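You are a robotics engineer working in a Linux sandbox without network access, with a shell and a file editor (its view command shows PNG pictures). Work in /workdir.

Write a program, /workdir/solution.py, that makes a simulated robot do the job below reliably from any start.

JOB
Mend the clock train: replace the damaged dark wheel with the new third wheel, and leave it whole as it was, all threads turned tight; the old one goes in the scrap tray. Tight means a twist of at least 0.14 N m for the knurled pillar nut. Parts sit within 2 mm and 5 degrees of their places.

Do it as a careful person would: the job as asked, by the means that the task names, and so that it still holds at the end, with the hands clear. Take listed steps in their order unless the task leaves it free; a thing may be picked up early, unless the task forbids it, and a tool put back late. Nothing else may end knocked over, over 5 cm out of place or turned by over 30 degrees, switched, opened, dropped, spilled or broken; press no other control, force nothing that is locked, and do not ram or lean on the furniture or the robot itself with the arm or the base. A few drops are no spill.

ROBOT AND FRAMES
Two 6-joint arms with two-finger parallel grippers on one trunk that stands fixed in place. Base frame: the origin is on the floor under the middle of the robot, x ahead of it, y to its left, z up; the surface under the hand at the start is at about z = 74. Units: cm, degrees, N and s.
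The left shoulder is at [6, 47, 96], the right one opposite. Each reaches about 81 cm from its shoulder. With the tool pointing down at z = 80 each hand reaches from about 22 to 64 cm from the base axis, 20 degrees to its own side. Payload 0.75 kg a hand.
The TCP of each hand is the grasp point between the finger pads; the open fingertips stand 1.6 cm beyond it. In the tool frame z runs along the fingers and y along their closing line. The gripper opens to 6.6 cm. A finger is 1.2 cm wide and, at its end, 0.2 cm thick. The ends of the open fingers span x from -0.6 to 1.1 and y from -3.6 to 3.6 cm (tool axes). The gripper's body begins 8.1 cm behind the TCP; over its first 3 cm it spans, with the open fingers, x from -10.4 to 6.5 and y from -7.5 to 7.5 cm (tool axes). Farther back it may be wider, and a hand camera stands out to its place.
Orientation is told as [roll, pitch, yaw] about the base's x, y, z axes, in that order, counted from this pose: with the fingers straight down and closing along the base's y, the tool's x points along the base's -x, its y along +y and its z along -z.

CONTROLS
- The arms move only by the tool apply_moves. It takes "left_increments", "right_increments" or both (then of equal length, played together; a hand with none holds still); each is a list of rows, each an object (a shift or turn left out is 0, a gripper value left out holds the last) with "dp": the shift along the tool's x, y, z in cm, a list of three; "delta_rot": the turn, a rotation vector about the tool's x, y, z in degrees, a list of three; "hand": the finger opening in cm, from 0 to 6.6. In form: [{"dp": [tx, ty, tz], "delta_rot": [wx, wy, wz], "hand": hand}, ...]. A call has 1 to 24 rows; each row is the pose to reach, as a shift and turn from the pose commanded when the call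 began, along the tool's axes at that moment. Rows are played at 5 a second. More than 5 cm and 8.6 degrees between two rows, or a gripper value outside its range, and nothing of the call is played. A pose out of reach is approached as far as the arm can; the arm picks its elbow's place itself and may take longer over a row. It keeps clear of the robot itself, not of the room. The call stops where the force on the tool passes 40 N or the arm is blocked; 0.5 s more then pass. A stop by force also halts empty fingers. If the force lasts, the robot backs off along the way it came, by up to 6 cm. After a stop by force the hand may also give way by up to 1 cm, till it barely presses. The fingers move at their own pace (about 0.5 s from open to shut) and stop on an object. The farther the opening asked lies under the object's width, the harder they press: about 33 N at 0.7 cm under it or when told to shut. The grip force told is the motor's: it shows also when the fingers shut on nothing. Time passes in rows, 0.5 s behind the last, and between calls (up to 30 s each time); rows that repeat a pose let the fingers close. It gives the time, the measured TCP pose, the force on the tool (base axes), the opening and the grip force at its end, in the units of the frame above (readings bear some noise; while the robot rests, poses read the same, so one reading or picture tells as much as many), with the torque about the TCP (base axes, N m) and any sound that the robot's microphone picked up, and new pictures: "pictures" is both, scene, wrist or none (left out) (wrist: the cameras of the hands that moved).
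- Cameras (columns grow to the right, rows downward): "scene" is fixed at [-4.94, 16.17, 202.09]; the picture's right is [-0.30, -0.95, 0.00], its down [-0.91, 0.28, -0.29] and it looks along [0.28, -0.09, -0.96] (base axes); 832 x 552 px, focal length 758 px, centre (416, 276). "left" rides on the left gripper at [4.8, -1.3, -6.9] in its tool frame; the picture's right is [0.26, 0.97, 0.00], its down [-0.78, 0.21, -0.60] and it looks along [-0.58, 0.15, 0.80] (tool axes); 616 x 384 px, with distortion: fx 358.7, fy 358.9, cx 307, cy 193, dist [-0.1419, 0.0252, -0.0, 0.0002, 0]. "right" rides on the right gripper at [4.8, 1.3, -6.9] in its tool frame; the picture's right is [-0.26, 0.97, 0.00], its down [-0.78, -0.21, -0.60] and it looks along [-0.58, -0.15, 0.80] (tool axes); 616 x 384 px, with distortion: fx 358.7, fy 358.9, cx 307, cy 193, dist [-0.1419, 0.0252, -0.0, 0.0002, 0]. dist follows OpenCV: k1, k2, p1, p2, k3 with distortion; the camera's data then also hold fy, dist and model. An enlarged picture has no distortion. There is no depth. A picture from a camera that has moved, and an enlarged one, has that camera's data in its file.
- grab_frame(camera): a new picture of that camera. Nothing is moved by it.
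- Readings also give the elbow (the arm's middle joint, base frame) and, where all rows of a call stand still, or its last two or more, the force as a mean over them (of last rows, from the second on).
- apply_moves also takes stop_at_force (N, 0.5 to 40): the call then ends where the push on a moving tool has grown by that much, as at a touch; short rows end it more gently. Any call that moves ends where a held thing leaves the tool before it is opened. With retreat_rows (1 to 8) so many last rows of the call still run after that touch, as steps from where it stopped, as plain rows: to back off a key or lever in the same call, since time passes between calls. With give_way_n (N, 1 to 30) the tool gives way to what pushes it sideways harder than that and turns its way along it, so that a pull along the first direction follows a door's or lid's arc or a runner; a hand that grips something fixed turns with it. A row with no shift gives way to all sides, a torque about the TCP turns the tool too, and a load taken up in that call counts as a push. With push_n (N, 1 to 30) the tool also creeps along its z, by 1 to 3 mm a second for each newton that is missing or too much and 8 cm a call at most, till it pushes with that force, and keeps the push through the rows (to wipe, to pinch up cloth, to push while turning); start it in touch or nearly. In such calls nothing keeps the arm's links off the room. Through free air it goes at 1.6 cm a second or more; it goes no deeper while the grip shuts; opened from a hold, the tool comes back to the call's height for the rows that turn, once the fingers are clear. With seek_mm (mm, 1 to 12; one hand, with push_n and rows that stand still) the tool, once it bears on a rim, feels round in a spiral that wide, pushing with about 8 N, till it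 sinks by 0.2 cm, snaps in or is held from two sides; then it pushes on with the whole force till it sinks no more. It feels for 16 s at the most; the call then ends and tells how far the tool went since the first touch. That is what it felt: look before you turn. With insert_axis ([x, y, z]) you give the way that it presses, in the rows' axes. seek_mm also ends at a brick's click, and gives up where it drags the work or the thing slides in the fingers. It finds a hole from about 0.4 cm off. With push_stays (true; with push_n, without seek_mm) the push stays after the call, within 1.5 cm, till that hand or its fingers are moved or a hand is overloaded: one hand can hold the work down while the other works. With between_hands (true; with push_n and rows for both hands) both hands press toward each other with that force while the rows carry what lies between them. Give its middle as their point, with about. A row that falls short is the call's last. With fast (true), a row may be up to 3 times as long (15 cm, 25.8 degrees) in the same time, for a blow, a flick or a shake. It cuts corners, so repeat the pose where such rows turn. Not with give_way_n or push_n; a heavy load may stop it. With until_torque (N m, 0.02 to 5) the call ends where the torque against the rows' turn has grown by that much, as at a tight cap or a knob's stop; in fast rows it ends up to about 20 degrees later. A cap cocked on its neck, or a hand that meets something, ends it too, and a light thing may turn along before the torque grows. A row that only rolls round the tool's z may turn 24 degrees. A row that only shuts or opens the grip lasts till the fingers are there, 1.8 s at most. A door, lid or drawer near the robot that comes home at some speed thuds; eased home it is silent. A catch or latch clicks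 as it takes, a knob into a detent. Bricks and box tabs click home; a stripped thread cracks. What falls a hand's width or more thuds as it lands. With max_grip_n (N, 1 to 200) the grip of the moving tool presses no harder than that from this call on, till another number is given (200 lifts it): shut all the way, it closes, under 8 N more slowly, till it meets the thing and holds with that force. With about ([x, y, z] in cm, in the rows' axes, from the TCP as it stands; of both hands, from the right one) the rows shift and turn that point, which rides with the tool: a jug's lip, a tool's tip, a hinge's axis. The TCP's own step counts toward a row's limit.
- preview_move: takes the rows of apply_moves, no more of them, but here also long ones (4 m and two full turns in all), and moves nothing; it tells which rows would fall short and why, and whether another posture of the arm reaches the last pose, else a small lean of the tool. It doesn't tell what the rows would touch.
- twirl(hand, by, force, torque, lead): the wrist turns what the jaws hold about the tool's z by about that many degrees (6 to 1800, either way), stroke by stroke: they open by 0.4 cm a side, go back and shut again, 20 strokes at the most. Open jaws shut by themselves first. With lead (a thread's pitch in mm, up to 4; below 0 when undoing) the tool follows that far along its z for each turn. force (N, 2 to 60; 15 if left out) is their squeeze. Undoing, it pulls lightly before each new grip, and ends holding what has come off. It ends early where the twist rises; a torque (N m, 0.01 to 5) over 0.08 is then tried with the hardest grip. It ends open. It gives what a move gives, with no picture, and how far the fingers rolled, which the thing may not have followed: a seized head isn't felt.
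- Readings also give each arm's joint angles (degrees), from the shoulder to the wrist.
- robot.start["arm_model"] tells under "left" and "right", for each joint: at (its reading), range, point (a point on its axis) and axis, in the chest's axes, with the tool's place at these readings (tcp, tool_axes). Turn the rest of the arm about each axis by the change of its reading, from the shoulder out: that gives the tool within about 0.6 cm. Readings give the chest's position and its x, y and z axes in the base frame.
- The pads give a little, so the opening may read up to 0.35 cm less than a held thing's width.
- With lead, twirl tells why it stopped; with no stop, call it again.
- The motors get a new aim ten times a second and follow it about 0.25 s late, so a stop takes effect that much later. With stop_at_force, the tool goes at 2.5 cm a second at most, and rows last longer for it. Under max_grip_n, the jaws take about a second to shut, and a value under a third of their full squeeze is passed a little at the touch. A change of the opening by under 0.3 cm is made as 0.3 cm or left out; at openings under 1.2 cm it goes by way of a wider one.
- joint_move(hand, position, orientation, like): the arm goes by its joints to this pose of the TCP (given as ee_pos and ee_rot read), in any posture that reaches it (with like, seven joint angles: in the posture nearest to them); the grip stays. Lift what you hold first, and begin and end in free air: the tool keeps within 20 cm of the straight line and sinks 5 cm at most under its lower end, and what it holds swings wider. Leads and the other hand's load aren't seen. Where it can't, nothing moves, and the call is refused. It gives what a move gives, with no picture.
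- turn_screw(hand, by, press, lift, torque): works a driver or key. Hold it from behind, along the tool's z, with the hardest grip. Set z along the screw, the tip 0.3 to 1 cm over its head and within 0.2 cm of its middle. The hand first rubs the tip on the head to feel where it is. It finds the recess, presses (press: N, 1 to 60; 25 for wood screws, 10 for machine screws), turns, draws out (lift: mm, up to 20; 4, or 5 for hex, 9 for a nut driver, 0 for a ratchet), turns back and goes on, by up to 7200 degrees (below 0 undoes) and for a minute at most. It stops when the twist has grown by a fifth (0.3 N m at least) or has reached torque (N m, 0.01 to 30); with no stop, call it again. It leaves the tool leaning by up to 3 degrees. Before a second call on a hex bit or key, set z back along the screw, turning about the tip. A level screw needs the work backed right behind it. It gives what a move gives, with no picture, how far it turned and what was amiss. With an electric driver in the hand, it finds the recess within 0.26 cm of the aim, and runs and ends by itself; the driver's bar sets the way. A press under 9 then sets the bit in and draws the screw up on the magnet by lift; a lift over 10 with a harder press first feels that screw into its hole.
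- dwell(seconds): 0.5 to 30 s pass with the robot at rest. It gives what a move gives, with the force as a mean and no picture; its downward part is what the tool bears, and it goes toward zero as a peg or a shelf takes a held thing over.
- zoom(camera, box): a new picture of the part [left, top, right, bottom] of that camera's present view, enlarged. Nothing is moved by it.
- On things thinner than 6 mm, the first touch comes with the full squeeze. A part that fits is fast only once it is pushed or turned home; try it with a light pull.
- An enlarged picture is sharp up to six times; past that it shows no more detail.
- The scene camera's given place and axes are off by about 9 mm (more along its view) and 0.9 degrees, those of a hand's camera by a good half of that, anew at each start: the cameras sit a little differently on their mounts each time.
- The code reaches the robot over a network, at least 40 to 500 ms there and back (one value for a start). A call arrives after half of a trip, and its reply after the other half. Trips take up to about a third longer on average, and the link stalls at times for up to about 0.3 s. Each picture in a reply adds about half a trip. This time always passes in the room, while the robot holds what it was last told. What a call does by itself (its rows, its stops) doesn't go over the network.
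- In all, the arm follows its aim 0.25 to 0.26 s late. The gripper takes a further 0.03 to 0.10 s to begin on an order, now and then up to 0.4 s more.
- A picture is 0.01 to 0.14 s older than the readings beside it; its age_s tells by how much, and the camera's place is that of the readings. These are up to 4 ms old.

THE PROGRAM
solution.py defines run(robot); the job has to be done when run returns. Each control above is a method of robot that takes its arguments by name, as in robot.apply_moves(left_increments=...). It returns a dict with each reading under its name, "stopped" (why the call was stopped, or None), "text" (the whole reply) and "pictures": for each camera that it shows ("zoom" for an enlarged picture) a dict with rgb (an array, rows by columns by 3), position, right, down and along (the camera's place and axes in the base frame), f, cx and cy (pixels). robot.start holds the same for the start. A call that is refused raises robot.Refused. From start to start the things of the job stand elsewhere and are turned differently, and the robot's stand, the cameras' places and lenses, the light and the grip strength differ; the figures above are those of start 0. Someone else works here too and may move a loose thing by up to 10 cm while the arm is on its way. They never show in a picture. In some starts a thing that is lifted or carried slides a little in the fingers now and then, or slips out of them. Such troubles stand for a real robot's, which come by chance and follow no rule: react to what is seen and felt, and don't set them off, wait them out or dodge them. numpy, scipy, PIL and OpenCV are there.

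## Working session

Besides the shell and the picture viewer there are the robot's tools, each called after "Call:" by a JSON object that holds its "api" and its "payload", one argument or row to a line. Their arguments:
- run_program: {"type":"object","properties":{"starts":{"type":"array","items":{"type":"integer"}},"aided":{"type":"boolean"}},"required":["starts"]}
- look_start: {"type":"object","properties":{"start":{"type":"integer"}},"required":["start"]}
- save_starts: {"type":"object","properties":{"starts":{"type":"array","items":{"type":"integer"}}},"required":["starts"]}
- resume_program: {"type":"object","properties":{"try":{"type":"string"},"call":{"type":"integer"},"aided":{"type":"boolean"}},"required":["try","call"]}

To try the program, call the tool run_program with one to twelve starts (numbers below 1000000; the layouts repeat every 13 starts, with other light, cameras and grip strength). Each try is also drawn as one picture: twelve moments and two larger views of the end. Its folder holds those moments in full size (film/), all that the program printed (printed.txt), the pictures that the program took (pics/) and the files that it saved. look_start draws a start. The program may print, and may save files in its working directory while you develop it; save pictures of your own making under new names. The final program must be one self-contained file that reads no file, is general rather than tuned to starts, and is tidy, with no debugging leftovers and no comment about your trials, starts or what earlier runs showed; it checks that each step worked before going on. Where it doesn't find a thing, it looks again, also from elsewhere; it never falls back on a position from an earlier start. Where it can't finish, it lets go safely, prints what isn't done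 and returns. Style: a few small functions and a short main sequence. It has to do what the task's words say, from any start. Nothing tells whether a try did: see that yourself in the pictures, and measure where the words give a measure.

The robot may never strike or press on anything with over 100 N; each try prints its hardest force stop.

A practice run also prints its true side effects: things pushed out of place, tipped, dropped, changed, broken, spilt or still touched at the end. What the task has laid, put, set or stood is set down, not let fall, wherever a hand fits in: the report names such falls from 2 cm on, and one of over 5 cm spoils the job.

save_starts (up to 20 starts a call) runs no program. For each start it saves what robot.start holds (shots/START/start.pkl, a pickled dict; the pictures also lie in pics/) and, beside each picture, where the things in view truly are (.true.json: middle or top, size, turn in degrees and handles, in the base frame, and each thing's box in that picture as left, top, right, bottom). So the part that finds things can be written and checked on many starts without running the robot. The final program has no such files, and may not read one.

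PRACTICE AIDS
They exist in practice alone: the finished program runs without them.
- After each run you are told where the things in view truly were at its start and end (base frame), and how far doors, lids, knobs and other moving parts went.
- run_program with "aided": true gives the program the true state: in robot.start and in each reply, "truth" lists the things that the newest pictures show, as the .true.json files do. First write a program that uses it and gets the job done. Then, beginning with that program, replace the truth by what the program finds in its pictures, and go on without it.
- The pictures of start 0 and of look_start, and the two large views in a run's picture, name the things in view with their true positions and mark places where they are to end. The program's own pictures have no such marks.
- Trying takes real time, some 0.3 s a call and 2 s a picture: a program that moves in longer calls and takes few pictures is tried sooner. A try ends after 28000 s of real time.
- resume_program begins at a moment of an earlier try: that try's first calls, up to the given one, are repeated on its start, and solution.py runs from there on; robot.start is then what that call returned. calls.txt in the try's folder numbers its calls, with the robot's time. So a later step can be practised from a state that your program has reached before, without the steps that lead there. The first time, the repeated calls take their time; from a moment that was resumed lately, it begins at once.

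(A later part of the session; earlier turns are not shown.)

```bash
cd /workdir && cat src/50_bench.py src/60_workshop.py
```

```text
# ---------------------------------------------------------------- the things and the table

class Thing:
    """Something on the table: it has a shape, the rests in which it may lie, and a pose once it is found."""
    rests, pose, half_height, wobble, feet, least_edges = (np.eye(4),), None, 0, (1, 1, 8), np.zeros((1, 3)), 50
    astray = False

    def guesses(self, place):
        """For each rest, the ways in which it may lie at a place."""
        return [[spun(azimuth, (*place[:2], TABLE)) @ rest for azimuth in self.azimuths] for rest in self.rests]

    def middle(self, pose):
        return carry(pose, UP * self.half_height)

    def borne_out(self, view, pose):
        """The pose in which it lies by its marks, when its outline fits a view in the given one; or None."""
        return pose

    @property
    def bulk(self):
        """The room that it takes up."""
        return as_seen(self.shape, self.pose, self.pose[:3, 3] + UP * 50).moved(self.pose)


class Movement(Thing):
    name, azimuths = 'movement', range(0, 180, 8)

    def __init__(self):
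        self.fitted = {'third', 'escape', 'bridge', *PILLARS}

    def shape(self, eye, up):
        return movement_shape(self.fitted)


class Tray(Thing):
    name, azimuths, floor = 'scrap tray', range(0, 180, 15), .4

    def shape(self, eye, up):
        return Shape([('red', slab(5.5, 6.5, .4, 0, 2.4))])

    def holds(self, place):
        return np.all(np.abs(carry(inverse(self.pose), place)[:2]) < (5, 6))

    @property
    def bulk(self):
        walls = [slab(.3, 6.5, .1, 0, 2.4) + (side * 5.2, 0, 0) for side in (-1, 1)]
        walls += [slab(5.5, .3, .1, 0, 2.4) + (0, side * 6.2, 0) for side in (-1, 1)]
        return Shape([('red', solid) for solid in walls + [slab(5.5, 6.5, .4, 0, self.floor)]]).moved(self.pose)


class Part(Thing):
    """A part of the movement, with the ways to hold it. A grasp is the tool's pose in the part's frame.

    Held at one of its leans, the part can be fitted; the other holds only serve to move it. It meets its hole
    or stud at the height entry over its seat, and is clear of all at the height lift. The fingers dig so much
    deeper than the grasp, if nothing is in their way.
    """
    spins = seat_spins = range(0, 360, 15)
    other_holds, twist, sidestep, dig, step_back, roll = (), 1.5, 0, 0, 5, 0

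    def __init__(self, name, key, movement, place):
        self.name, self.key = name, key
        self.pose = self.seat = movement.pose @ frame(position=place)
        self.fitted = True

    @property
    def seated(self):
        """Its pose while it is fitted."""
        return self.seat

    def grasp(self, spin, lean, height=None):
        point = self.pad_point(lean)
        corner = (FINGERTIP + (.5, 0, 0) - point)[[0, 2]] @ heading(90 - abs(lean))[:2]
        return tool_pose(UP * (height or self.lowest_hold + corner), spin, lean, point)

    def pad_point(self, lean):
        return FINGERTIP

    def tipping(self, grasp):
        """How it is turned from its usual rest as it is set down with a grasp."""
        return np.eye(4)

    def blindness(self, poses):
        """How badly the camera would make the part out over its seat, from each of the tool poses."""
        return 0

    def seen_in(self, hand, view, pose):
        """Its pose, which is about the given one, as the camera of the hand that holds it shows it; or None."""
        view = view.without(fingers_shape(hand.gap).moved(hand.pose))
        return between_pads(view, self.shape, pose, hand.pose, (0, -10, 10))


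class Nut(Part):
    """undone counts its turns from tight; after so many TURNS it only rests on its stud."""
    PITCH, TURNS, undone = .1, 6, 0
    shape = staticmethod(nut_shape)
    width, opening, lowest_hold, half_height, least_edges = 2.16, 3.3, .27, .7, 16
    entry, lift, leans, azimuths = STUD_TOP - NUT_SEAT, 3., (0, 15, 23, 30, 37), range(0, 180, 15)
    footprint, feet = circle(1.7, 0), np.vstack([circle(.65, 0), cylinder(1.08, .3, 1.4)])
    rests = np.eye(4), frame(turn([0, 180, 0]), UP * 1.4), frame(turn([0, 90, 0]), (-.7, 0, 1.08))
    other_holds = [(way * lean, .8) for lean in (57, 72, 90, 142, 180) for way in (-1, 1)]

    def guesses(self, place):
        upright, upside_down, on_side = super().guesses(place)
        return [upright[:1], upside_down[:1], on_side] if self.astray else [upright[:1]]

    def borne_out(self, view, pose):
        """On its side it has to stand out all round. Where the end toward the camera is plain, it has no collar."""
        if abs(pose[2, 2]) > .5:
            return pose
        middle = carry(pose, UP * .85)
        toward, away = sorted((pose, swung(pose, middle, UP * 180)), key=lambda each: each[:3, 2] @ (view.pose[:3, 3] - middle))
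        face, collar = circle(.88, .3)[[4, 5, 6, 18, 19, 20]], circle(.6, .1)[[9, 10, 11, 13, 14, 15]]
        plain = view.colour(carry(toward, collar))[0] < 1.35 * view.colour(carry(toward, face))[0]
        return None if view.share(middle + circle(2, 0), 'steel') > .25 else away if plain else toward

    @property
    def seated(self):
        return shifted(self.seat, UP * self.PITCH * np.clip(self.undone, 0, self.TURNS))

    def pad_point(self, lean):
        """Leaning pads reach past the stud, so that the knurl lies on them with all its height."""
        return FINGERTIP + ((lean / 100, 0, 0) if abs(lean) < 45 else (0, 0, -.5 if abs(lean) < 120 else -.1))

    def tipping(self, grasp):
        """Taken from its side or from below, it is set on its rim, and tips into the nearest rest by itself."""
        lean = angle(grasp[:3, 2], -UP)
        tipped = swung(np.eye(4), UP * self.half_height, (0, (lean - 36) * (lean > 45), 0))
        return shifted(tipped, -UP * carry(tipped, self.feet)[:, 2].min())

    def seen_in(self, hand, view, pose):
        """Only its top shows well, which tells the line of sight but neither the distance nor a tilt."""
        if angle(pose[:3, 2], -hand.pose[:3, 2]) > 45:
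            return None
        colour = ' '.join(f'{value:.0f}' for value in view.colour(carry(pose, circle(.68, 1.4))))
        middle = carry(pose, UP * 1.4)
        top = Shape([(colour, circle(1, 1.4)), ('no ' + colour, circle(.32, 1.4))]).moved(pose)
        slide, score = best_slide(view, top, view.project(top.points), 25, 1)
        eye = view.pose[:3, 3]
        seen = eye + unit(view.ray(view.project(middle) + slide)) * np.linalg.norm(middle - eye)
        return shifted(pose, seen - middle) if score > .2 else None


class Bridge(Part):
    width, opening, lowest_hold, half_height = 2., 3.4, .05, .2
    entry, lift, leans, azimuths = STUD_TOP - BRIDGE_SEAT, 4.5, (0, 12, 24), range(0, 360, 6)
    spins, seat_spins, twist, dig = (0, 180), (0,), .5, .4
    footprint = np.vstack([lattice((-9.7, -1, 0), (9.7, 1, 0)), lattice((-1, -1.8, 0), (1, 1.8, 0))])

    def shape(self, eye, up):
        return bridge_shape() + Shape([('no bright', circle(.17, .4, x)) for x in ARBORS.values()])

    def borne_out(self, view, pose):
        """Its long edges fit anywhere along it, so the hole of each jewel in view has to be dark."""
        return pose if max(view.share(carry(pose, circle(.06, .4, x)), 'bright') for x in ARBORS.values()) < .5 else None

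    def seen_in(self, hand, view, pose):
        """Its edges are lost against the brass behind it, but its jewels always show between the fingers."""
        return between_pads(view, jewels_shape, pose, hand.pose, (0, -4, 4, -8, 8, -13, 13, -18, 18))


class Wheel(Part):
    width, opening, half_height, wobble, sidestep, step_back, least_edges = .6, 1.6, 3.3, (10, 10, 10), .2, 0, 62
    entry, lift, leans, azimuths, roll = PLATE_TOP - WHEEL_SEAT, 8., (27, 34, 20), range(0, 360, 10), 12
    other_holds = [(lean, None) for lean in (-27, -45, -60, 45, 60)] + [(way * lean, 1.5) for lean in (88, 105, 120) for way in (-1, 1)]
    footprint = np.vstack([lattice((-3, -.8, 0), (3, .8, 0)), lattice((-1, -2.5, 0), (1.8, 2.5, 0))])

    def __init__(self, name, key, movement, material='bright'):
        super().__init__(name, key, movement, (ARBORS[key], 0, WHEEL_SEAT))
        radius, low, high = DISCS[key]
        self.material, self.lowest_hold = material, high + .5
        self.feet = np.vstack([circle(.15, 0), cylinder(radius, low, high), UP * 6.6])
        self.rests = [self.lying(tilt, height) for tilt, height in (
            (np.degrees(np.arctan2(low, radius - .15)), .13), (np.degrees(np.arctan2(6.6 - high, -radius)), None),
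            (30, .1), (45, .1))]

    @staticmethod
    def lying(tilt, height):
        """The wheel tipped over by so much, with its middle over the origin; on its top pivot without a height."""
        axis = turn([0, tilt, 0])[:, 2]
        return frame(turn([0, tilt, 0]), (-3.3 * axis[0], 0, -6.6 * axis[2] if height is None else height))

    def shape(self, eye, up):
        return wheel_shape(self.key, self.material, eye)

    def pad_point(self, lean):
        """The more the arbor crosses the pads, the farther back it has to lie."""
        return FINGERTIP - UP * max(56 - abs(90 - abs(lean)), 0) / 100

    def tipping(self, grasp):
        """Held from beyond its lower end, it is set on its rim, and tips into its rest by itself."""
        radius, low, _ = DISCS[self.key]
        return swung(np.eye(4), np.array([radius, 0, low]), (0, 20 * (grasp[2, 2] > .1), 0))

    def blindness(self, poses):
        """Seen along the train, it has brass behind it."""
        return 1.5 * (poses[:, :3, 1] @ self.seat[:3, 1]) ** 4


class Bench:
    """The table as the scene camera shows it, in square cells: the mat, and how high leaflets and blocks may stand."""
    CELL, CORNER, SIZE, BLOCK = .25, np.array([0, -70]), (380, 560), 2.

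    def __init__(self, view, movement):
        self.places = np.dstack(np.mgrid[:self.SIZE[0], :self.SIZE[1]]) * self.CELL + self.CORNER
        pixels = view.project(np.dstack([self.places, np.full(self.SIZE, TABLE)]))
        colours, seen = sample(view.rgb, pixels), sample(view.valid, pixels)
        mat, paper, wood = (likeness(colours, name) * seen > .5 for name in ('mat', 'paper', 'wood'))
        offsets, away = self.places - movement[:2, 3], movement[:2, 1] * np.sign(movement[:2, 1] @ movement[:2, 3])
        self.mat = self.closed(mat, 3)
        leaflets = self.slopes(self.closed(paper & (offsets @ away > 6), 5), offsets)
        blocks = self.blocks(wood, (np.linalg.norm(offsets, axis=2) < 36) & (leaflets == 0))
        self.heights = np.maximum(leaflets, self.BLOCK * blocks)
        self.tops = self.BLOCK * self.closed(blocks, 7, cv2.MORPH_ERODE)

    @staticmethod
    def closed(mask, size, kind=cv2.MORPH_CLOSE):
        return cv2.morphologyEx(mask.astype(np.uint8), kind, np.ones((size, size), np.uint8))

    def blocks(self, wood, near):
        """The broad patches of wood on the mat."""
        inside = np.zeros(self.SIZE, np.uint8)
        paint(inside, np.argwhere(self.closed(self.mat * near, 9, cv2.MORPH_OPEN))[:, ::-1], 0, 1)
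        return cv2.morphologyEx(inside * wood, cv2.MORPH_OPEN, cv2.getStructuringElement(cv2.MORPH_ELLIPSE, (17, 17)))

    def slopes(self, paper, offsets):
        """Each large sheet of paper is taken for a leaflet that rises steeply from its edge nearest the movement."""
        heights = np.zeros(self.SIZE)
        for contour in cv2.findContours(paper, cv2.RETR_EXTERNAL, cv2.CHAIN_APPROX_SIMPLE)[0]:
            if cv2.contourArea(contour) * self.CELL ** 2 > 150:
                inside = self.closed(cv2.fillPoly(np.zeros_like(paper), [contour], 1), 41) > 0
                nearest = offsets[inside][np.linalg.norm(offsets[inside], axis=1).argmin()]
                heights[inside] = np.clip(2.9 * (offsets[inside] - nearest) @ unit(nearest), 1, 28)
        return heights

    def cells(self, points):
        return np.clip((points[..., :2] - self.CORNER) / self.CELL + .5, 0, np.array(self.SIZE) - 1).astype(int)

    def read(self, layer, points):
        cells = self.cells(points)
        return layer[cells[..., 0], cells[..., 1]]

    def widened(self, layer, by):
        return cv2.dilate(layer, np.ones((2 * round(by / self.CELL) + 1,) * 2, np.uint8))


class Relief:
    """The bench with the known shapes on it, as the gripper has to keep clear of it, with so much to spare.

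    room is how far the free mat reaches round each cell. The fingers keep over the known heights, and the
    gripper's body over the rough ones, which allow for clutter wherever there is no mat.
    """
    CLUTTER = 3.

    def __init__(self, bench, shapes, spare):
        self.bench, self.spare, tops = bench, spare, np.zeros(bench.SIZE, np.float32)
        solids = [corners for shape in shapes for _, corners in shape.solids]
        for corners in sorted(solids, key=lambda corners: corners[:, 2].max()):
            paint(tops, bench.cells(corners)[:, ::-1], 0, corners[:, 2].max() - TABLE)
        self.room = cv2.distanceTransform(bench.mat * (tops == 0), cv2.DIST_L2, 5) * bench.CELL
        tops = np.maximum(tops, bench.heights)
        tops[bench.places[..., 0] < TRUNK_FRONT - 2.5] = TRUNK_TOP - TABLE
        self.known = bench.widened(tops, .25 + spare)
        self.rough = bench.widened(np.maximum(tops, self.CLUTTER * (bench.mat == 0)), 1 + spare)

    def height_over(self, layer, points):
        return np.min(points[..., 2] - self.bench.read(layer, points), -1) - TABLE

    def clears(self, poses, gap, margin=-.1):
        """Whether the gripper keeps over what is under it, at a pose or at each of several."""
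        fingers = self.height_over(self.known, carry(poses, finger_points(round(gap, 1))))
        return np.minimum(fingers, self.height_over(self.rough, carry(poses, GRIPPER_BODY)) - .9 - self.spare) > margin

    def allows(self, hand, pose, gap, margin=-.1, bend=17):
        """Whether a hand can take a pose with its elbow and wrist bent, and clear of the things and the robot."""
        joints = hand.joints_for(pose) if self.clears(pose, gap, margin) else None
        return joints is not None and joints[2] > bend + 4 * self.spare and joints[4] > 12 and hand.clear_of_trunk(joints, gap)

    def workable(self, hand, pose, part, rise):
        """Whether a hand can come down on a part from so high."""
        return self.allows(hand, pose, part.opening) and self.allows(hand, shifted(pose, UP * rise), part.opening, bend=14)

    def passable(self, hand, start, end):
        """Whether the way between two sets of joint angles leads through free air."""
        points = np.vstack([hand.lowest_points(), GRIPPER_BODY])
        return all(self.height_over(self.rough, carry(hand.pose_at(joints), points)) > 1.2
                   and hand.clear_of_trunk(joints, hand.gap) for joints in np.linspace(start, end, 25)[1:-1])


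# ---------------------------------------------------------------- finding things and moving about

class Workshop:
    """Both hands, the things on the table, and the ways to look and to move. One hand works at a time."""
    SEARCH_PLACES = [(x, y) for x in (32, 54) for y in (-24, 0, 24)]

    def __init__(self, robot):
        self.robot, self.busy, self.parts = robot, None, []
        self.camera_fix, self.gains = np.eye(4), np.ones(3)
        self.hands = [Hand(robot, side) for side in ('right', 'left')]
        self.movement, self.tray = Movement(), Tray()

    def survey(self):
        """Finds the movement, the tray and the free mat, and lets each hand learn where it truly is."""
        for hand in self.hands:
            hand.jump(hand.home)
        view = self.overview()
        self.gains = view.balance()
        self.bench = Bench(view, spun(90, (*np.mean(self.SEARCH_PLACES, 0), TABLE)))
        seen = self.search(self.movement)
        self.movement.pose = spun(bearing(seen[:3, 0]), (*seen[:2, 3], TABLE))
        self.camera_fix = self.movement.pose @ inverse(seen)
        self.tray.pose = self.search(self.tray)
        view = self.overview()
        self.bench, self.first_picture = Bench(view.without(*self.others()), self.movement.pose), view.rgb
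        self.hands = [hand for hand in self.hands[::-1] if self.calibrate(hand)]
        if not self.hands:
            raise Failed('no hand camera shows the movement')

    def viewpoints(self, hand, target):
        """The poses from which a hand's camera sees a point from afar."""
        point = hand.mount[:3, 3] + 28 * hand.mount[:3, :3] @ unit([0, -.1, 1])
        poses = [tool_pose(target, bearing(target - hand.chain.shoulder) + yaw, lean, point)
                 for lean in (-8, 4, 16) for yaw in (-15, 15, -40, 40)]
        relief = self.relief()
        return [pose for pose in poses if relief.allows(hand, pose, hand.gap, 5, 25)]

    def calibrate(self, hand):
        """Looks at the movement, if need be from several places; tells whether it was made out."""
        for pose in self.viewpoints(hand, carry(self.movement.pose, UP * 4))[:4]:
            self.travel(hand, pose)
            view = hand.picture()
            hand.gains = hand.gains * view.balance()
            if hand.find_mount(view) and hand.sight(view, self.movement.bulk):
                self.check_direction(view)
                return True
        return False

    def check_direction(self, view):
        """Turns the movement's frame round if the bridge's jewels lie the other way."""
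        rings = np.vstack([circle(.3, NUT_SEAT, x) for x in ARBORS.values()])
        self.movement.pose = max((self.movement.pose @ spun(half) for half in (0, 180)),
                                 key=lambda pose: view.share(carry(pose, rings), 'no brass'))

    def loose_parts(self):
        return [part for part in self.parts if not part.fitted and all(hand.part is not part for hand in self.hands)]

    def others(self, thing=None):
        """The shapes of all that stands on the table, but for one thing and what the hands hold."""
        self.movement.fitted = {part.key for part in self.parts if part.fitted} if self.parts else self.movement.fitted
        things = [self.movement, self.tray] + self.loose_parts()
        shapes = [each.bulk for each in things if each is not thing and each.pose is not None]
        if thing in self.parts and thing.fitted:
            shapes[0] = movement_shape(self.movement.fitted - {thing.key}).moved(self.movement.pose)
        return shapes

    def relief(self, thing=None, spare=0):
        return Relief(self.bench, self.others(thing), spare)

    def scene_view(self, reply):
        view = View(next(iter(reply['pictures'].values())), self.gains)
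        view.pose = self.camera_fix @ view.pose
        return view

    def overview(self):
        self.park()
        return self.scene_view(self.robot.grab_frame(camera='scene'))

    def close_up(self, overview, place, radius=14):
        self.park()
        size = np.array(overview.valid.shape[::-1])
        half = np.minimum(size / size[1] * radius * overview.f / np.linalg.norm(place - overview.pose[:3, 3]), size / 2)
        middle = np.clip(overview.project(place), half, size - half)
        return self.scene_view(self.robot.zoom(camera='scene', box=np.r_[middle - half, middle + half].astype(int).tolist()))

    def masked(self, view, thing):
        """A view less the things that could be taken for the given one."""
        solids = [solid for shape in self.others(thing) for solid in shape.solids if solid[0] not in ('wood', 'red')]
        return view.without(Shape(solids)) if solids else view

    def spot(self, view, thing, place, reach):
        """The pose of a thing that a view shows within reach of a place, or None."""
        spread = [1, 1, 1.2, 1, 1, 6] if thing is self.movement else [.8, .8, .6, *thing.wobble]
        view = self.masked(view, thing)
        fit = locate(view, thing.shape, thing.guesses(place), reach, spread)
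        pose = thing.borne_out(view, fit.pose) if fit.support > .5 and fit.count > thing.least_edges else None
        if pose is None or thing is self.movement:
            return pose
        return self.grounded(thing, pose, thing.middle(pose) - view.pose[:3, 3])

    def grounded(self, thing, pose, way):
        """The pose slid along a line till the thing rests on the table, in the tray or, if it fell, on a block."""
        place = thing.middle(pose)
        in_tray = thing is not self.tray and self.tray.holds(place)
        ground = TABLE + (self.tray.floor if in_tray else thing.astray * self.bench.read(self.bench.tops, place))
        return shifted(pose, way * (ground - carry(pose, thing.feet)[:, 2].min()) / way[2])

    def outlooks(self, thing):
        """The scene camera's view, then the hands' from place to place; each with its places and a closer look.

        What has gone astray is only sought where the scene has changed.
        """
        overview = self.overview()
        if thing.astray:
            change = np.abs(cv2.blur(np.log((overview.rgb + 20) / (self.first_picture + 20)), (3, 3))).max(2)
            overview.valid *= cv2.dilate(np.uint8(change > .25), np.ones((19, 19), np.uint8))
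        yield overview, self.SEARCH_PLACES, lambda place: self.close_up(overview, place)
        for place in self.SEARCH_PLACES:
            options = [(hand, pose) for hand in self.hands for pose in self.viewpoints(hand, np.r_[place, TABLE])[:1]]
            if options:
                hand, pose = min(options, key=lambda option: abs(option[0].chain.shoulder[1] - place[1]))
                self.travel(hand, pose)
                view = hand.unhidden(hand.picture())
                yield view, [place], lambda _: view

    def search(self, thing):
        """Looks for a thing all over the table, and gives its pose."""
        for view, places, closer in self.outlooks(thing):
            guesses, tried = [pose for place in places for poses in thing.guesses(place) for pose in poses], []
            for pose in candidates(self.masked(view, thing), thing.shape, guesses, 13):
                place = thing.middle(pose)
                if len(tried) < len(places) + 1 and all(np.linalg.norm(place - other) > 3 for other in tried):
                    tried.append(place)
                    found = self.spot(closer(place), thing, place, 3)
                    if found is not None:
                        return found
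        raise Failed(f'the {thing.name} is nowhere to be seen')

    def review(self, things):
        """Finds things anew, in case they were moved. One that does not show keeps its last place."""
        view = self.overview()
        for thing in things:
            place = thing.middle(thing.pose)
            seen = self.spot(self.close_up(view, place), thing, place, 4)
            with contextlib.suppress(Failed):
                thing.pose = self.search(thing) if seen is None else seen

    def look(self, hand):
        """A picture of a hand's camera; the hand's place is corrected by what it shows of the movement."""
        view = hand.picture()
        hand.sight(view, self.others()[0])
        return view

    def raised(self, hand, pose, height):
        """The pose lifted till fingers and load are at a height, and drawn in as far as the arm's length demands."""
        pose = shifted(pose, UP * max(0, height - carry(pose, hand.lowest_points()).min(0)[2]))
        for _ in range(12):
            joints = hand.joints_for(pose)
            if joints is not None and joints[2] > 14:
                break
            pose = shifted(pose, .6 * unit((hand.chain.shoulder - pose[:3, 3]) * [1, 1, 0]))
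        return pose

    def lift(self, hand, by):
        hand.line(self.raised(hand, shifted(hand.pose, UP * by), TABLE), speed=1.5)

    def travel(self, hand, goal, gap=None):
        """Takes a hand to a pose: up, over whatever lies between, and down. To a near one it may go straight."""
        if self.busy is not hand:
            self.park()
        self.busy, relief = hand, self.relief()
        for height in [TABLE] * int(np.linalg.norm((goal - hand.pose)[:3, 3]) < 4) + [86, 91, 97, 103]:
            first, second = (self.raised(hand, pose, height) for pose in (hand.pose, goal))
            up, top = hand.straight(hand.pose, first, hand.joints), hand.joints_for(second)
            down = None if top is None else hand.straight(second, goal, top)
            if up and down and relief.passable(hand, up[-1], top):
                return hand.follow(up + [top] + down, gap=gap)
        raise Failed(f'the {hand.side} hand finds no free way')

    def come_over(self, hand, part, goal, gap=None):
        """Takes a hand over a part's place. Leaning over a stud, its camera sees little, so it first looks from farther back."""
        back = shifted(goal, goal[:3, 2] * [-18, -18, 0] + UP)
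        on_stud = isinstance(part, Nut) and (part.fitted or hand.part is part)
        if on_stud and angle(goal[:3, 2], -UP) > 10 and self.relief().allows(hand, back, hand.gap):
            self.travel(hand, back, gap)
            self.look(hand)
        self.travel(hand, goal, gap)

    def park(self):
        """Takes the hand that is at work out of the way."""
        if self.busy:
            self.travel(self.busy, self.busy.home)
            self.busy = None
```

```bash
cd /workdir && cat src/70_plan.py src/90_main.py
```

```text
# ---------------------------------------------------------------- planning
# A hold is (its effort, hand, lean, height): one way to have a part in the fingers, whatever the spin.

HOVER, SPARES, STEADY_BEND = 4., (1.25, .5, 0), 40


def effort(hand, poses):
    """How awkward a tool pose, or each of several, is for an arm; infinite out of its reach."""
    slack = hand.chain.slack(poses)
    twist = wrap(bearing(poses[..., :3, 1].T) - 90 - bearing((poses[..., :3, 3] - hand.chain.shoulder).T))
    lean, roll = np.degrees([np.arccos(-poses[..., 2, 2].clip(-1, 1)), np.arcsin(np.abs(poses[..., 2, 1]).clip(0, 1))])
    return np.where(slack > .5, lean / 40 + (twist / 110) ** 2 + roll / 15 + np.maximum(0, 4 - slack) / 3, np.inf)


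def sweep(relief, hand, nut, lean):
    """The first and the last spin of the widest stroke that a hand can give a nut; a stretched arm would be unsteady."""
    outward = bearing(carry(inverse(nut.seat), hand.chain.shoulder)) + 180
    runs = [[outward]]
    for spin in outward + np.arange(-160, 161, 5):
        if relief.allows(hand, nut.seat @ nut.grasp(spin, lean), nut.opening, bend=STEADY_BEND):
            runs[-1].append(spin)
        else:
            runs.append([spin + 5])
    widest = max(runs, key=len)
    return widest[min(1, len(widest) - 1)], widest[-1]


def seat_poses(relief, hand, part, hold):
    """The tool poses that put a held part on its seat, each with its effort, the easiest first."""
    poses = np.array([part.seat @ spun(spin) @ inverse(hold) for spin in part.seat_spins])
    efforts = effort(hand, poses) + part.blindness(poses)
    for index in np.argsort(efforts):
        if efforts[index] < np.inf and relief.workable(hand, poses[index], part, part.lift):
            yield efforts[index], poses[index]


def fitting_holds(shop, part):
    """The holds in which a part can be taken from its seat or put on it."""
    holds, relief = [], shop.relief(part)
    for hand in shop.hands:
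        for rank, lean in enumerate(part.leans):
            if isinstance(part, Nut):
                first, last = sweep(relief, hand, part, lean)
                midway = effort(hand, part.seat @ part.grasp((first + last) / 2, lean))
                efforts = [600 / (last - first) + lean / 25 + midway] if last - first > 35 else []
            else:
                efforts = [next(seat_poses(relief, hand, part, inverse(part.grasp(spin, lean))), [np.inf])[0] + rank / 2
                           for spin in part.spins[:2]]
            holds += [(min(efforts), hand, lean, None)] if min(efforts, default=np.inf) < np.inf else []
    if not holds:
        raise Failed(f'the seat of the {part.name} is out of reach')
    return sorted(holds, key=lambda hold: hold[0])


def all_holds(shop, part):
    ways = [(lean, None) for lean in part.leans] + list(part.other_holds)
    return [(0, hand, *way) for hand in shop.hands for way in ways]


def grasps(relief, part, pose, holds, spins):
    """Each hold and grasp with which a part can be taken from a pose, the easiest first."""
    options = [(hold, part.grasp(spin, *hold[2:])) for hold in holds for spin in spins]
    efforts = [hold[0] + effort(hold[1], pose @ grasp) for hold, grasp in options]
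    for index in np.argsort(efforts):
        hold, grasp = options[index]
        if efforts[index] < np.inf and relief.workable(hold[1], pose @ grasp, part, part.lift if part.fitted and pose is part.pose else HOVER):
            yield hold, grasp


def lying_poses(shop, relief, part, in_tray):
    """All poses in which a part could be laid in the tray, or on free mat; and the drawbacks of each.

    The nuts are to leave the mat beside the movement to the bridge, and no wheel is to roll against the trunk.
    """
    bench, poses, drawbacks = shop.bench, [], []
    free = np.insert(bench.places[::6, ::6][relief.room[::6, ::6] > 1], 2, TABLE, axis=1)
    places = carry(shop.tray.pose, [UP * shop.tray.floor]) if in_tray else free
    detour = np.linalg.norm(places - part.seat[:3, 3], axis=1) / 20
    if isinstance(part, Wheel):
        detour += 2 * ramp(places[:, 0], TRUNK_FRONT + 11, TRUNK_FRONT + 5)
    if isinstance(part, Nut):
        detour += 1.5 * ramp(np.abs(carry(inverse(shop.movement.pose), places)[:, 0]), 16, 11)
    for azimuth in bearing(shop.movement.pose[:3, 0]) + np.arange(0, 360, 15):
        room = bench.read(relief.room, places[:, None] + carry(spun(azimuth), part.footprint)).min(1) + in_tray
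        poses += [spun(azimuth, place) @ part.rests[0] for place in places[room > .6]]
        drawbacks += list((1 / room.clip(.6, 4) + detour)[room > .6])
    return np.reshape(poses, (-1, 4, 4)), np.array(drawbacks)


def resting_pose(shop, hand, part, grasp, holds, spare):
    """Where a hand best lays a part: on the mat, for one of the holds to take it again; without any, in the tray."""
    relief = shop.relief(part, spare)
    lying, drawbacks = lying_poses(shop, relief, part, not holds)
    takers = [(extra, other, lying @ part.grasp(half, *way)) for extra, other, *way in holds for half in (0, 180)]
    later = np.array([extra + effort(other, poses) for extra, other, poses in takers] or [0 * drawbacks])
    poses = np.concatenate([lying @ part.tipping(grasp) @ spun(half - yaw_of(grasp)) for half in (0, 180)])
    poses[:, 2, 3] += np.clip(TABLE - carry(poses @ grasp, finger_points(part.opening)[:60])[..., 2].min(1), 0, 1.7)
    efforts = effort(hand, poses @ grasp) + np.tile(drawbacks + later.min(0), 2)
    order = np.argsort(efforts)[:np.isfinite(efforts).sum()]
    for batch in np.array_split(order, len(order) // 200 + 1):
        batch = batch[relief.clears(poses[batch] @ grasp, part.opening)]
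        places = batch % max(len(lying), 1)
        clear = [relief.clears(taken[places], part.opening) & (cost[places] < later.min(0)[places] + 1.5)
                 for (_, _, taken), cost in zip(takers, later)]
        for index in batch[np.any(clear, 0)][:20] if holds else batch:
            rest = lying[index % len(lying)]
            rolled = [swung(rest, rest[:3, 3], UP * roll) for roll in {0, part.roll * spare, -part.roll * spare}]
            if relief.workable(hand, poses[index] @ grasp, part, HOVER) and (
                    not holds or all(any(grasps(relief, part, pose, holds, (0, 180))) for pose in rolled)):
                return poses[index]
    return None


def first_move(shop, part, holds, next_holds):
    """A hand and grasp, of the holds, to take a part with, and a pose to lay it in for the next holds; or None."""
    for spare in SPARES:
        useless = []
        for hold, grasp in grasps(shop.relief(part, 0 if part.fitted else min(spare, .5)), part, part.pose, holds, part.spins):
            pose = None if hold in useless else resting_pose(shop, hold[1], part, grasp, next_holds, spare)
            if pose is not None:
                return hold[1], grasp, pose
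            useless.append(hold)
    return None


def drag_move(shop, part):
    """A hand, its pose with the shut fingertips on a part, and the way to draw that into the open; or None."""
    relief, outline, top = shop.relief(part, -.25), carry(part.pose, part.footprint), part.bulk.points[:, 2].max()
    touches = [(hand, tool_pose(np.r_[part.middle(part.pose)[:2], top], yaw, lean, FINGERTIP))
               for hand in shop.hands for lean in (0, 15, 30, 45) for yaw in range(0, 360, 30)]
    touches = [touch for touch in sorted(touches, key=lambda touch: effort(*touch)) if relief.allows(*touch, 0, -.5)]
    ways = [length * heading(azimuth) for length in (3, 5, 8) for azimuth in range(0, 360, 20)]
    ways.sort(key=lambda way: np.linalg.norm(way) / 4 - shop.bench.read(relief.room, outline + way).clip(0, 2).min())
    for way in ways:
        blocked = [np.sum(shop.bench.read(relief.known, outline + way * share) > 0) for share in np.linspace(0, 1, 6)]
        if blocked[-1] == 0 and max(np.diff(blocked)) <= 0 and any(
                grasps(shop.relief(part, .5), part, shifted(part.pose, way), all_holds(shop, part), part.spins)):
            for hand, pose in touches:
                if all(relief.allows(hand, shifted(pose, shift), 0) for shift in (way, UP * HOVER, way + UP * HOVER)):
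                    return hand, pose, way
    return None


def last_move(shop, hand, holds):
    """The pose in which a hand is to lay its part, and the grasp; at a pinch it is laid askew, or for any hold."""
    part, grasp = hand.part, inverse(hand.hold)
    options = [(grasp, holds, spare) for spare in SPARES]
    options += [(grasp @ swung(np.eye(4), FINGERTIP, (0, tilt, 0)), holds, 0) for tilt in (5, -5, 10, -10)]
    for grasp, takers, spare in options + [(grasp, all_holds(shop, part), 0)]:
        pose = resting_pose(shop, hand, part, grasp, takers, spare)
        if pose is not None:
            return pose, grasp
    raise Failed(f'there is no place to lay the {part.name}')


# ---------------------------------------------------------------- the job

def list_parts(shop):
    """The nuts, the bridge, the escape wheel and the damaged wheel in the order in which they come out; the new wheel."""
    movement = shop.movement
    shop.parts = [Nut(f'{end} pillar nut', x, movement, (x, 0, NUT_SEAT)) for end, x in zip(('first', 'second'), PILLARS)]
    shop.parts += [Bridge('train bridge', 'bridge', movement, (0, 0, BRIDGE_SEAT)), Wheel('escape wheel', 'escape', movement),
                   Wheel('damaged wheel', 'third', movement, 'dark'), Wheel('new wheel', 'third', movement)]
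    new = shop.parts[-1]
    new.fitted, new.pose = False, None
    new.pose = shop.search(new)
    return shop.parts


def take_out(shop, part):
    bring(shop, part, fitting_holds(shop, part))


def scrap(shop, part):
    """Lays a part in the tray and looks whether it is there."""
    for _ in range(3):
        bring(shop, part, [])
        shop.review([shop.tray, part])
        if shop.tray.holds(part.middle(part.pose)):
            return
    raise Failed(f'the {part.name} does not stay in the tray')


def free_hand(shop):
    """Lets the hand that is at work lay down what it holds, or open and lift clear."""
    hand = shop.busy
    if hand and not hand.part and hand.gap < 3:
        hand.grip(max(hand.gap + 1, 2))
    if hand:
        hand.line(shop.raised(hand, hand.pose, 86), speed=1.5, free=False)
    if hand and hand.part:
        lay(shop, hand, all_holds(shop, hand.part))


def find_again(shop, part):
    """Looks for a part that has gone astray. If it is nowhere on the table, it may have fallen onto its seat."""
    part.fitted, part.astray = False, True
    try:
        part.pose = shop.search(part)
    except Failed:
        part.fitted, part.pose = True, part.seated


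def persist(shop, step, part):
    """Does a step; where that fails, frees the hand, finds the part again and begins anew."""
    for _ in range(3):
        try:
            return step(shop, part)
        except Failed as trouble:
            print(f'Trying again: {trouble}.')
            with contextlib.suppress(Lost):
                free_hand(shop)
            if isinstance(trouble, Lost) or part.astray or not part.fitted:
                find_again(shop, part)
    return step(shop, part)


def run(robot):
    shop, undone = Workshop(robot), ['find the parts and mend the train']
    try:
        shop.survey()
        first_nut, second_nut, bridge, escape, damaged, new = list_parts(shop)
        steps = [(take_out, part) for part in (first_nut, second_nut, bridge, escape)] + [(scrap, damaged)]
        steps += [(fit, part) for part in (new, escape, bridge, second_nut, first_nut)]
        undone = [f'{step.__name__.replace("_", " ")} the {part.name}' for step, part in steps]
        for step, part in steps:
            persist(shop, step, part)
            undone.pop(0)
        shop.park()
    except (Failed, robot.Refused) as trouble:
        print(f'Stopped: {trouble}. Not done: {", ".join(undone) or "park the hand"}.')
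        with contextlib.suppress(Failed, robot.Refused):
            free_hand(shop)
            shop.park()
```

```bash
cd /workdir && cat src/80_steps.py
```

```text
# ---------------------------------------------------------------- taking and laying down

def find_near(shop, hand, part, hover):
    """The pose of a loose part as a hand sees it from behind its pose over it, else from either side; or None."""
    place, gap, relief = part.middle(part.pose), part.opening + 2.5, shop.relief(part)
    back = shifted(hover, hover[:3, 2] * [-1, -1, 0] * part.step_back)
    sides = [swung(shifted(hover, -3 * hover[:3, 2]), place, UP * yaw) for yaw in (25, -25)]
    for pose in [back if relief.allows(hand, back, gap) else hover] + [pose for pose in sides if relief.allows(hand, pose, gap)]:
        shop.travel(hand, pose, gap)
        seen = shop.spot(hand.unhidden(shop.look(hand)), part, place, 4)
        if seen is not None:
            return seen
    return None


def approach(shop, hand, part, grasp):
    """Brings the open fingers over a part and looks; gives the grasp as it then is, or None to plan anew."""
    planned = part.pose @ grasp
    hover = shifted(planned, UP * HOVER)
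    if part.fitted:
        shop.come_over(hand, part, hover, part.opening)
        shop.look(hand)
        return grasp
    seen = find_near(shop, hand, part, hover)
    part.pose = shop.search(part) if seen is None else seen
    grasp = min((spun(spin) @ grasp for spin in part.spins), key=lambda g: np.abs(difference(part.pose @ g, planned)).sum())
    miss = difference(part.pose @ grasp, planned)
    near = seen is not None and np.linalg.norm(miss[:3]) < 3 and np.linalg.norm(miss[3:]) < 20
    return grasp if near and shop.relief(part, -.25).workable(hand, part.pose @ grasp, part, HOVER) else None


def close_on(hand, part, grasp):
    """Lowers the fingers round a part and shuts them; tells whether they have it."""
    goal = shifted(part.pose @ grasp, -UP * part.dig * part.fitted)
    hand.line(shifted(goal, UP * 2.5), speed=2, gap=part.opening)
    hand.line(goal, speed=1, free=False)
    hand.settle(goal, across=.12, height=.1, tries=3)
    if part.dig and not part.fitted:
        hand.line(shifted(goal, -UP * part.dig), speed=.2, free=False)
    hand.grip(0)
    if abs(hand.gap - part.width + .07) > .25:
        hand.grip(part.opening)
        hand.line(shifted(goal, UP * HOVER))
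        return False
    hand.seize(part, grasp)
    return True


def take(shop, hand, part, grasp):
    """Lifts a part just clear of its place; tells whether the hand has it."""
    grasp = approach(shop, hand, part, grasp)
    if grasp is None or not close_on(hand, part, grasp):
        return False
    if part.fitted and isinstance(part, Nut):
        unscrew(shop, hand, part)
    else:
        hand.line(shifted(hand.pose, UP * 1.5), speed=.5)
    if part.fitted and isinstance(part, Wheel):
        shop.lift(hand, part.lift - 1.5)
    part.fitted = False
    return True


def sink(hand, goal, heights, push=3.):
    """Goes down toward a pose, height by height, till the tool bears on something; tells whether it did."""
    hand.line(shifted(goal, UP * heights[0]), speed=1, free=False)
    unloaded = hand.force[2]
    for height in heights[1:]:
        hand.line(shifted(goal, UP * height), speed=.3, free=False)
        if hand.force[2] - unloaded > push:
            return True
    return False


def let_go(shop, hand, part, pose, *gaps):
    """Opens the fingers, gap by gap, so that a part that starts to roll comes to rest between them; then lifts them."""
    part.pose, hand.part = pose, None
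    hand.relax()
    for gap in gaps:
        hand.play([hand.aim] * 4, gap)
    shop.lift(hand, HOVER)


def place_is_free(shop, view, part, pose):
    """Whether a view shows the tray, or bare mat, where a part is to lie."""
    place, tray = part.middle(pose), shop.tray
    if tray.holds(place):
        return refine(shop.masked(view, tray), tray.shape, tray.pose, tray.pose, [.3] * 3 + [1] * 3).support > .75
    return view.share(carry(spun(bearing(pose[:3, 0]), (*place[:2], TABLE)), part.footprint), 'mat') > .85


def lay(shop, hand, holds):
    """Sets the held part down on the mat, for one of the holds to take it again; without any, in the tray."""
    part = hand.part
    for last_try in (False, False, True):
        pose, grasp = last_move(shop, hand, holds)
        shop.travel(hand, shifted(pose @ grasp, UP * HOVER))
        if place_is_free(shop, hand.unhidden(shop.look(hand)), part, pose) or last_try:
            break
        shop.review([shop.tray] + shop.loose_parts())
    sink(hand, pose @ grasp, np.r_[.7, .15:-.9:-.25])
    let_go(shop, hand, part, shop.grounded(part, pose, UP), part.width + .6, max(part.opening, 3))
    seen = shop.spot(hand.unhidden(shop.look(hand)), part, part.middle(part.pose), 4)
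    part.pose = part.pose if seen is None else seen


def drag(shop, part, hand, touch, way):
    """Draws a part along the table, with the shut fingertips on its top."""
    seen = find_near(shop, hand, part, shifted(touch, UP * HOVER))
    if seen is not None:
        part.pose, touch = seen, shifted(touch, (part.middle(seen) - part.middle(part.pose)) * [1, 1, 0])
    shop.travel(hand, shifted(touch, UP * HOVER), 0)
    hand.line(shifted(touch, UP * 1.5), speed=1.5)
    hand.settle(shifted(touch, UP * 1.2), across=.12)
    if sink(hand, touch, np.r_[1.2:-1.3:-.25], 4):
        pressing = hand.aim - hand.lag.mean(0)
        path = hand.straight(hand.pose_at(pressing), shifted(hand.pose_at(pressing), way), pressing) or []
        hand.follow([pressing] + path, speed=.4, free=False)
    part.pose = shifted(part.pose, carry(hand.pose - touch, FINGERTIP) * [1, 1, 0])
    shop.lift(hand, HOVER)
    shop.review([part])


def make_room(shop, part):
    """Draws a part that lies too tight to be gripped into the open, or else moves the nearest nut out of its way."""
    move = None if isinstance(part, Wheel) else drag_move(shop, part)
    if move:
        return drag(shop, part, *move)
    outline = carry(part.pose, part.footprint)
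    nuts = [(np.linalg.norm(outline - nut.middle(nut.pose), axis=1).min(), nut) for nut in shop.loose_parts()
            if isinstance(nut, Nut) and not isinstance(part, Nut)]
    distance, nut = min(nuts, key=lambda each: each[0], default=(np.inf, None))
    if distance > 6:
        raise Failed(f'the {part.name} lies out of reach')
    return bring(shop, nut, fitting_holds(shop, nut))


def bring(shop, part, next_holds):
    """Lays a part on the mat so that one of the next holds can take it; without any, in the tray."""
    for _ in range(6):
        move = first_move(shop, part, (fitting_holds if part.fitted else all_holds)(shop, part), next_holds)
        if move is None and part.fitted:
            raise Failed(f'there is no place to lay the {part.name}')
        if move is None:
            make_room(shop, part)
        elif take(shop, move[0], part, move[1]):
            hand, grasp, pose = move
            shop.travel(hand, shifted(pose @ grasp, UP * HOVER))
            hand.gauge(shop.look(hand))
            return lay(shop, hand, next_holds)
    raise Failed(f'the {part.name} could not be picked up')


def fetch(shop, part):
    """Takes a loose part in a hold in which it can be fitted, if need be after laying it elsewhere; gives the hand."""
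    holds = fitting_holds(shop, part)
    for _ in range(7):
        options = (option for spare in SPARES[1:] for option in grasps(shop.relief(part, spare), part, part.pose, holds, part.spins))
        hold, grasp = next(options, (None, None))
        if hold is None:
            bring(shop, part, holds)
        elif take(shop, hold[1], part, grasp):
            shop.lift(hold[1], HOVER - 1.5)
            hold[1].gauge(shop.look(hold[1]))
            return hold[1]
    raise Failed(f'the {part.name} could not be picked up')


# ---------------------------------------------------------------- fitting

PECKS = [(0, 0), (0, 0), (.12, 0), (-.12, 0), (0, .12), (0, -.12), (.22, .1), (-.22, -.1), (.22, -.1), (-.22, .1)]


def line_up(shop, hand, seat, across):
    """Brings the held part just over a seat, after a last look; gives the tool's pose with the part on it."""
    part = hand.part
    hand.line(shifted(seat, UP * (part.entry + .7)) @ inverse(hand.hold), speed=1.5)
    hand.gauge(shop.look(hand))
    goal = seat @ inverse(hand.hold)
    hand.settle(shifted(goal, UP * (part.entry + .45)), hand.hold[:3, 3], across, height=.2, twist=part.twist)
    return goal


def peck(shop, hand, seat):
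    """Sinks the held part toward a seat; gives how high over the seat it comes to bear."""
    sink(hand, line_up(shop, hand, seat, .05), np.arange(hand.part.entry + .2, -.25, -.22), 4)
    return (hand.pose @ hand.hold - seat)[2, 3]


def find_holes(shop, hand, seat):
    """Lowers the held wheel or bridge, here and there, till it goes in; tells whether it did.

    The camera tells little of how far off the part is. The first touch beside the hole makes up for that.
    """
    part = hand.part
    ways = np.array([heading(yaw_of(hand.pose) + quarter) for quarter in (0, 90)])
    for count, offset in enumerate(PECKS):
        rise = peck(shop, hand, shifted(seat, offset @ ways))
        if rise < .3:
            return True
        if count == 0 and abs(rise - part.entry) < .35:
            sight_line = hand.pose[:3, :3] @ (hand.hold - hand.mount)[:3, 3]
            seat = shifted(seat, sight_line * (rise - part.entry) / sight_line[2])
        hand.line(shifted(hand.pose, UP * (part.entry + .5 - rise)), speed=.5, free=False)
    return False


def find_stud(shop, hand, seat):
    """Feels the held nut onto its stud; tells whether it seems to sit there. The arm yields outward as it presses."""
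    nut, inward = hand.part, unit((hand.chain.shoulder - seat[:3, 3]) * [1, 1, 0])
    goal = line_up(shop, hand, shifted(seat, .15 * inward), .08)
    hand.line(shifted(goal, UP * (nut.entry + .1)), speed=.3, free=False)
    hand.play([hand.aim] * 2, push_n=5, seek_mm=4, insert_axis=(-hand.reading[2, :3]).tolist())
    miss = (hand.pose @ hand.hold - seat)[:3, 3]
    return np.linalg.norm(miss[:2]) < .55 and -.35 < miss[2] < nut.entry


def insert(shop, hand):
    """Lowers the held part till it is in its hole or on its studs, and keeps hold of it; tells whether it went in."""
    part = hand.part
    goal = next(seat_poses(shop.relief(part, -.25), hand, part, hand.hold), (None, None))[1]
    if goal is None:
        return False
    seat, aside = goal @ hand.hold, part.sidestep * shop.movement.pose[:3, 0]
    shop.come_over(hand, part, shifted(goal, aside + UP * part.lift))
    hand.gauge(shop.look(hand))
    hand.line(shifted(seat, aside + UP * (part.entry + 1.2)) @ inverse(hand.hold), speed=1.5)
    if (find_stud if isinstance(part, Nut) else find_holes)(shop, hand, seat):
        return True
    shop.lift(hand, part.lift - (hand.pose @ hand.hold - seat)[2, 3])
    return False


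def fit(shop, part):
    """Fetches a loose part and puts it in its place; a nut is turned tight."""
    for _ in range(3):
        hand = fetch(shop, part)
        if insert(shop, hand) and (not isinstance(part, Nut) or screw_on(shop, hand, part)):
            let_go(shop, hand, part, part.seat, part.opening)
            part.fitted = True
            return
        lay(shop, hand, fitting_holds(shop, part))
    raise Failed(f'the {part.name} does not go into its place')


# ---------------------------------------------------------------- threads

class Wrench:
    """A hand that turns a nut on its stud, stroke by stroke."""
    EASY_GRIP = 1.7

    def __init__(self, shop, hand, nut):
        self.shop, self.hand, self.nut, self.misses = shop, hand, nut, 0
        self.lean = min(nut.leans, key=lambda lean: abs(lean - angle(hand.pose[:3, 2], -UP)))
        self.ends = sweep(shop.relief(nut), hand, nut, self.lean)
        hand.part, nut.fitted, nut.undone = None, True, np.clip(nut.undone, 0, nut.TURNS)

    @property
    def spin(self):
        return self.ends[0] + (yaw_of(inverse(self.nut.seat) @ self.hand.pose) - self.ends[0] + 15) % 360 - 15

    def pose(self, spin):
        return self.nut.seated @ self.nut.grasp(spin, self.lean)

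    def offset(self):
        """How far the pads are off their place on the nut, in the tool's frame."""
        return carry(inverse(self.pose(self.spin)) @ self.hand.pose, FINGERTIP) - FINGERTIP

    def grips(self):
        return abs(self.hand.gap - self.nut.width) < .4

    def swing(self, start, by, climb, gap, pace=None, **options):
        """Sets the fingers to a gap, then turns a pose round the stud as it climbs; tells whether it got there."""
        hand, path = self.hand, [self.hand.joints]
        for share in np.linspace(0, 1, int(abs(by) / (pace or (12 if self.lean else 23))) + 2)[1:]:
            pose = shifted(swung(start, self.nut.seat[:3, 3], UP * by * share), UP * climb * share)
            path.append(hand.joints_for(pose, path[-1]))
            if path[-1] is None:
                raise Failed(f'the {self.nut.name} is out of reach')
        aims = hand.aims_along(path, 1.5)
        return hand.play([hand.aim] + aims + aims[-1:], gap, fast=True, **options)

    def set_on(self, spin):
        self.hand.settle(self.pose(spin), across=.2, height=.2, twist=3, tries=4)
        if np.linalg.norm(self.offset()) > .45:
            self.start_over()

    def start_over(self):
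        """Lifts the fingers clear of a nut that they have missed, looks, and lowers them round it again."""
        self.misses += 1
        if self.misses > 2:
            raise Lost(f'the fingers get no hold on the {self.nut.name}')
        hand, spin = self.hand, np.clip(self.spin, *self.ends)
        hand.line(shifted(hand.pose, UP * 2), speed=1, free=False)
        hand.line(shifted(self.pose(spin), UP * 2.2), speed=1, free=False, gap=self.nut.opening)
        self.shop.look(hand)
        hand.line(self.pose(spin), speed=1, free=False)
        self.set_on(spin)

    def go_back(self, spin):
        """Swings the open fingers to a spin."""
        self.swing(self.pose(self.spin), spin - self.spin, 0, self.nut.opening)
        self.set_on(spin)

    def stroke(self, spin, gap=0, press=0., **options):
        """Grips the nut and turns it to a spin, following its thread; tells whether it got there.

        The pads may roll off a nut that resists. They are then set round it again.
        """
        hand, nut, first = self.hand, self.nut, self.spin
        start = shifted(self.pose(first) @ frame(position=self.offset() * [1, 0, 1]), -UP * press)
        done = self.swing(start, spin - first, (spin - first) / 360 * nut.PITCH, gap, **options)
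        if not self.grips():
            self.start_over()
            return False
        self.misses, nut.undone = 0, nut.undone + (self.spin - first) / 360
        hand.feel(FINGERTIP, nut.middle(nut.seated))
        return done

    def comes_off(self):
        """Pulls at the nut, if it is gripped. If that lifts it off its stud, it is in the hand from then on."""
        hand, nut, start = self.hand, self.nut, self.hand.pose
        for pull in (.8, 1.4, 2) if self.grips() else ():
            hand.line(shifted(start, UP * pull), speed=.7, free=False)
            risen = carry(hand.pose - start, FINGERTIP)[2]
            if not self.grips():
                self.start_over()
                return False
            if hand.force[2] < -9:
                break
            if risen > .5:
                nut.fitted, nut.undone, nut.pose = False, nut.TURNS, shifted(nut.seated, UP * risen)
                hand.seize(nut, nut.grasp(self.spin, self.lean))
                return True
        hand.line(start, free=False)
        return False

    def run_down(self):
        """Turns the nut down with an easy grip till it meets the bridge."""
        for _ in range(int(10 * 360 / np.ptp(self.ends))):
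            self.go_back(self.ends[1])
            free = self.stroke(self.ends[0], self.EASY_GRIP, until_torque=.1)
            if self.nut.undone < (-1.5 if free else .5):
                return

    def tighten(self, twist):
        """Turns on slowly with the full grip; tells whether the twist came up so far before the pads slipped."""
        self.go_back(min(self.spin + 40, self.ends[1]))
        return not self.stroke(self.spin - 40, pace=2.5, until_torque=twist) and self.grips()


def unscrew(shop, hand, nut):
    """Undoes the gripped nut till a pull lifts it off its stud, and keeps hold of it."""
    wrench = Wrench(shop, hand, nut)
    hand.feel(FINGERTIP, nut.middle(nut.seated))
    if wrench.ends[1] - wrench.spin > 120:
        wrench.stroke(wrench.spin + 80)
    for _ in range(int(13 * 360 / np.ptp(wrench.ends))):
        wrench.stroke(wrench.ends[1])
        if nut.undone > nut.TURNS - .1 and wrench.comes_off():
            return
        wrench.go_back(wrench.ends[0])
    raise Failed(f'the {nut.name} does not come off')


def screw_on(shop, hand, nut):
    """Turns the nut, which rests on its stud, down and tight. If its thread does not take, it stays in the hand."""
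    wrench = Wrench(shop, hand, nut)
    wrench.stroke(min(wrench.spin + 40, wrench.ends[1]), press=.2)
    wrench.stroke(wrench.ends[0], press=.2)
    if wrench.comes_off():
        return False
    for twist in [np.clip(.009 * hand.squeeze, .17, .24)] + [.15] * 4:
        wrench.run_down()
        if wrench.tighten(twist):
            return True
    print(f'The {nut.name} is turned as far as the pads hold, but its twist is not confirmed.')
    return True
```

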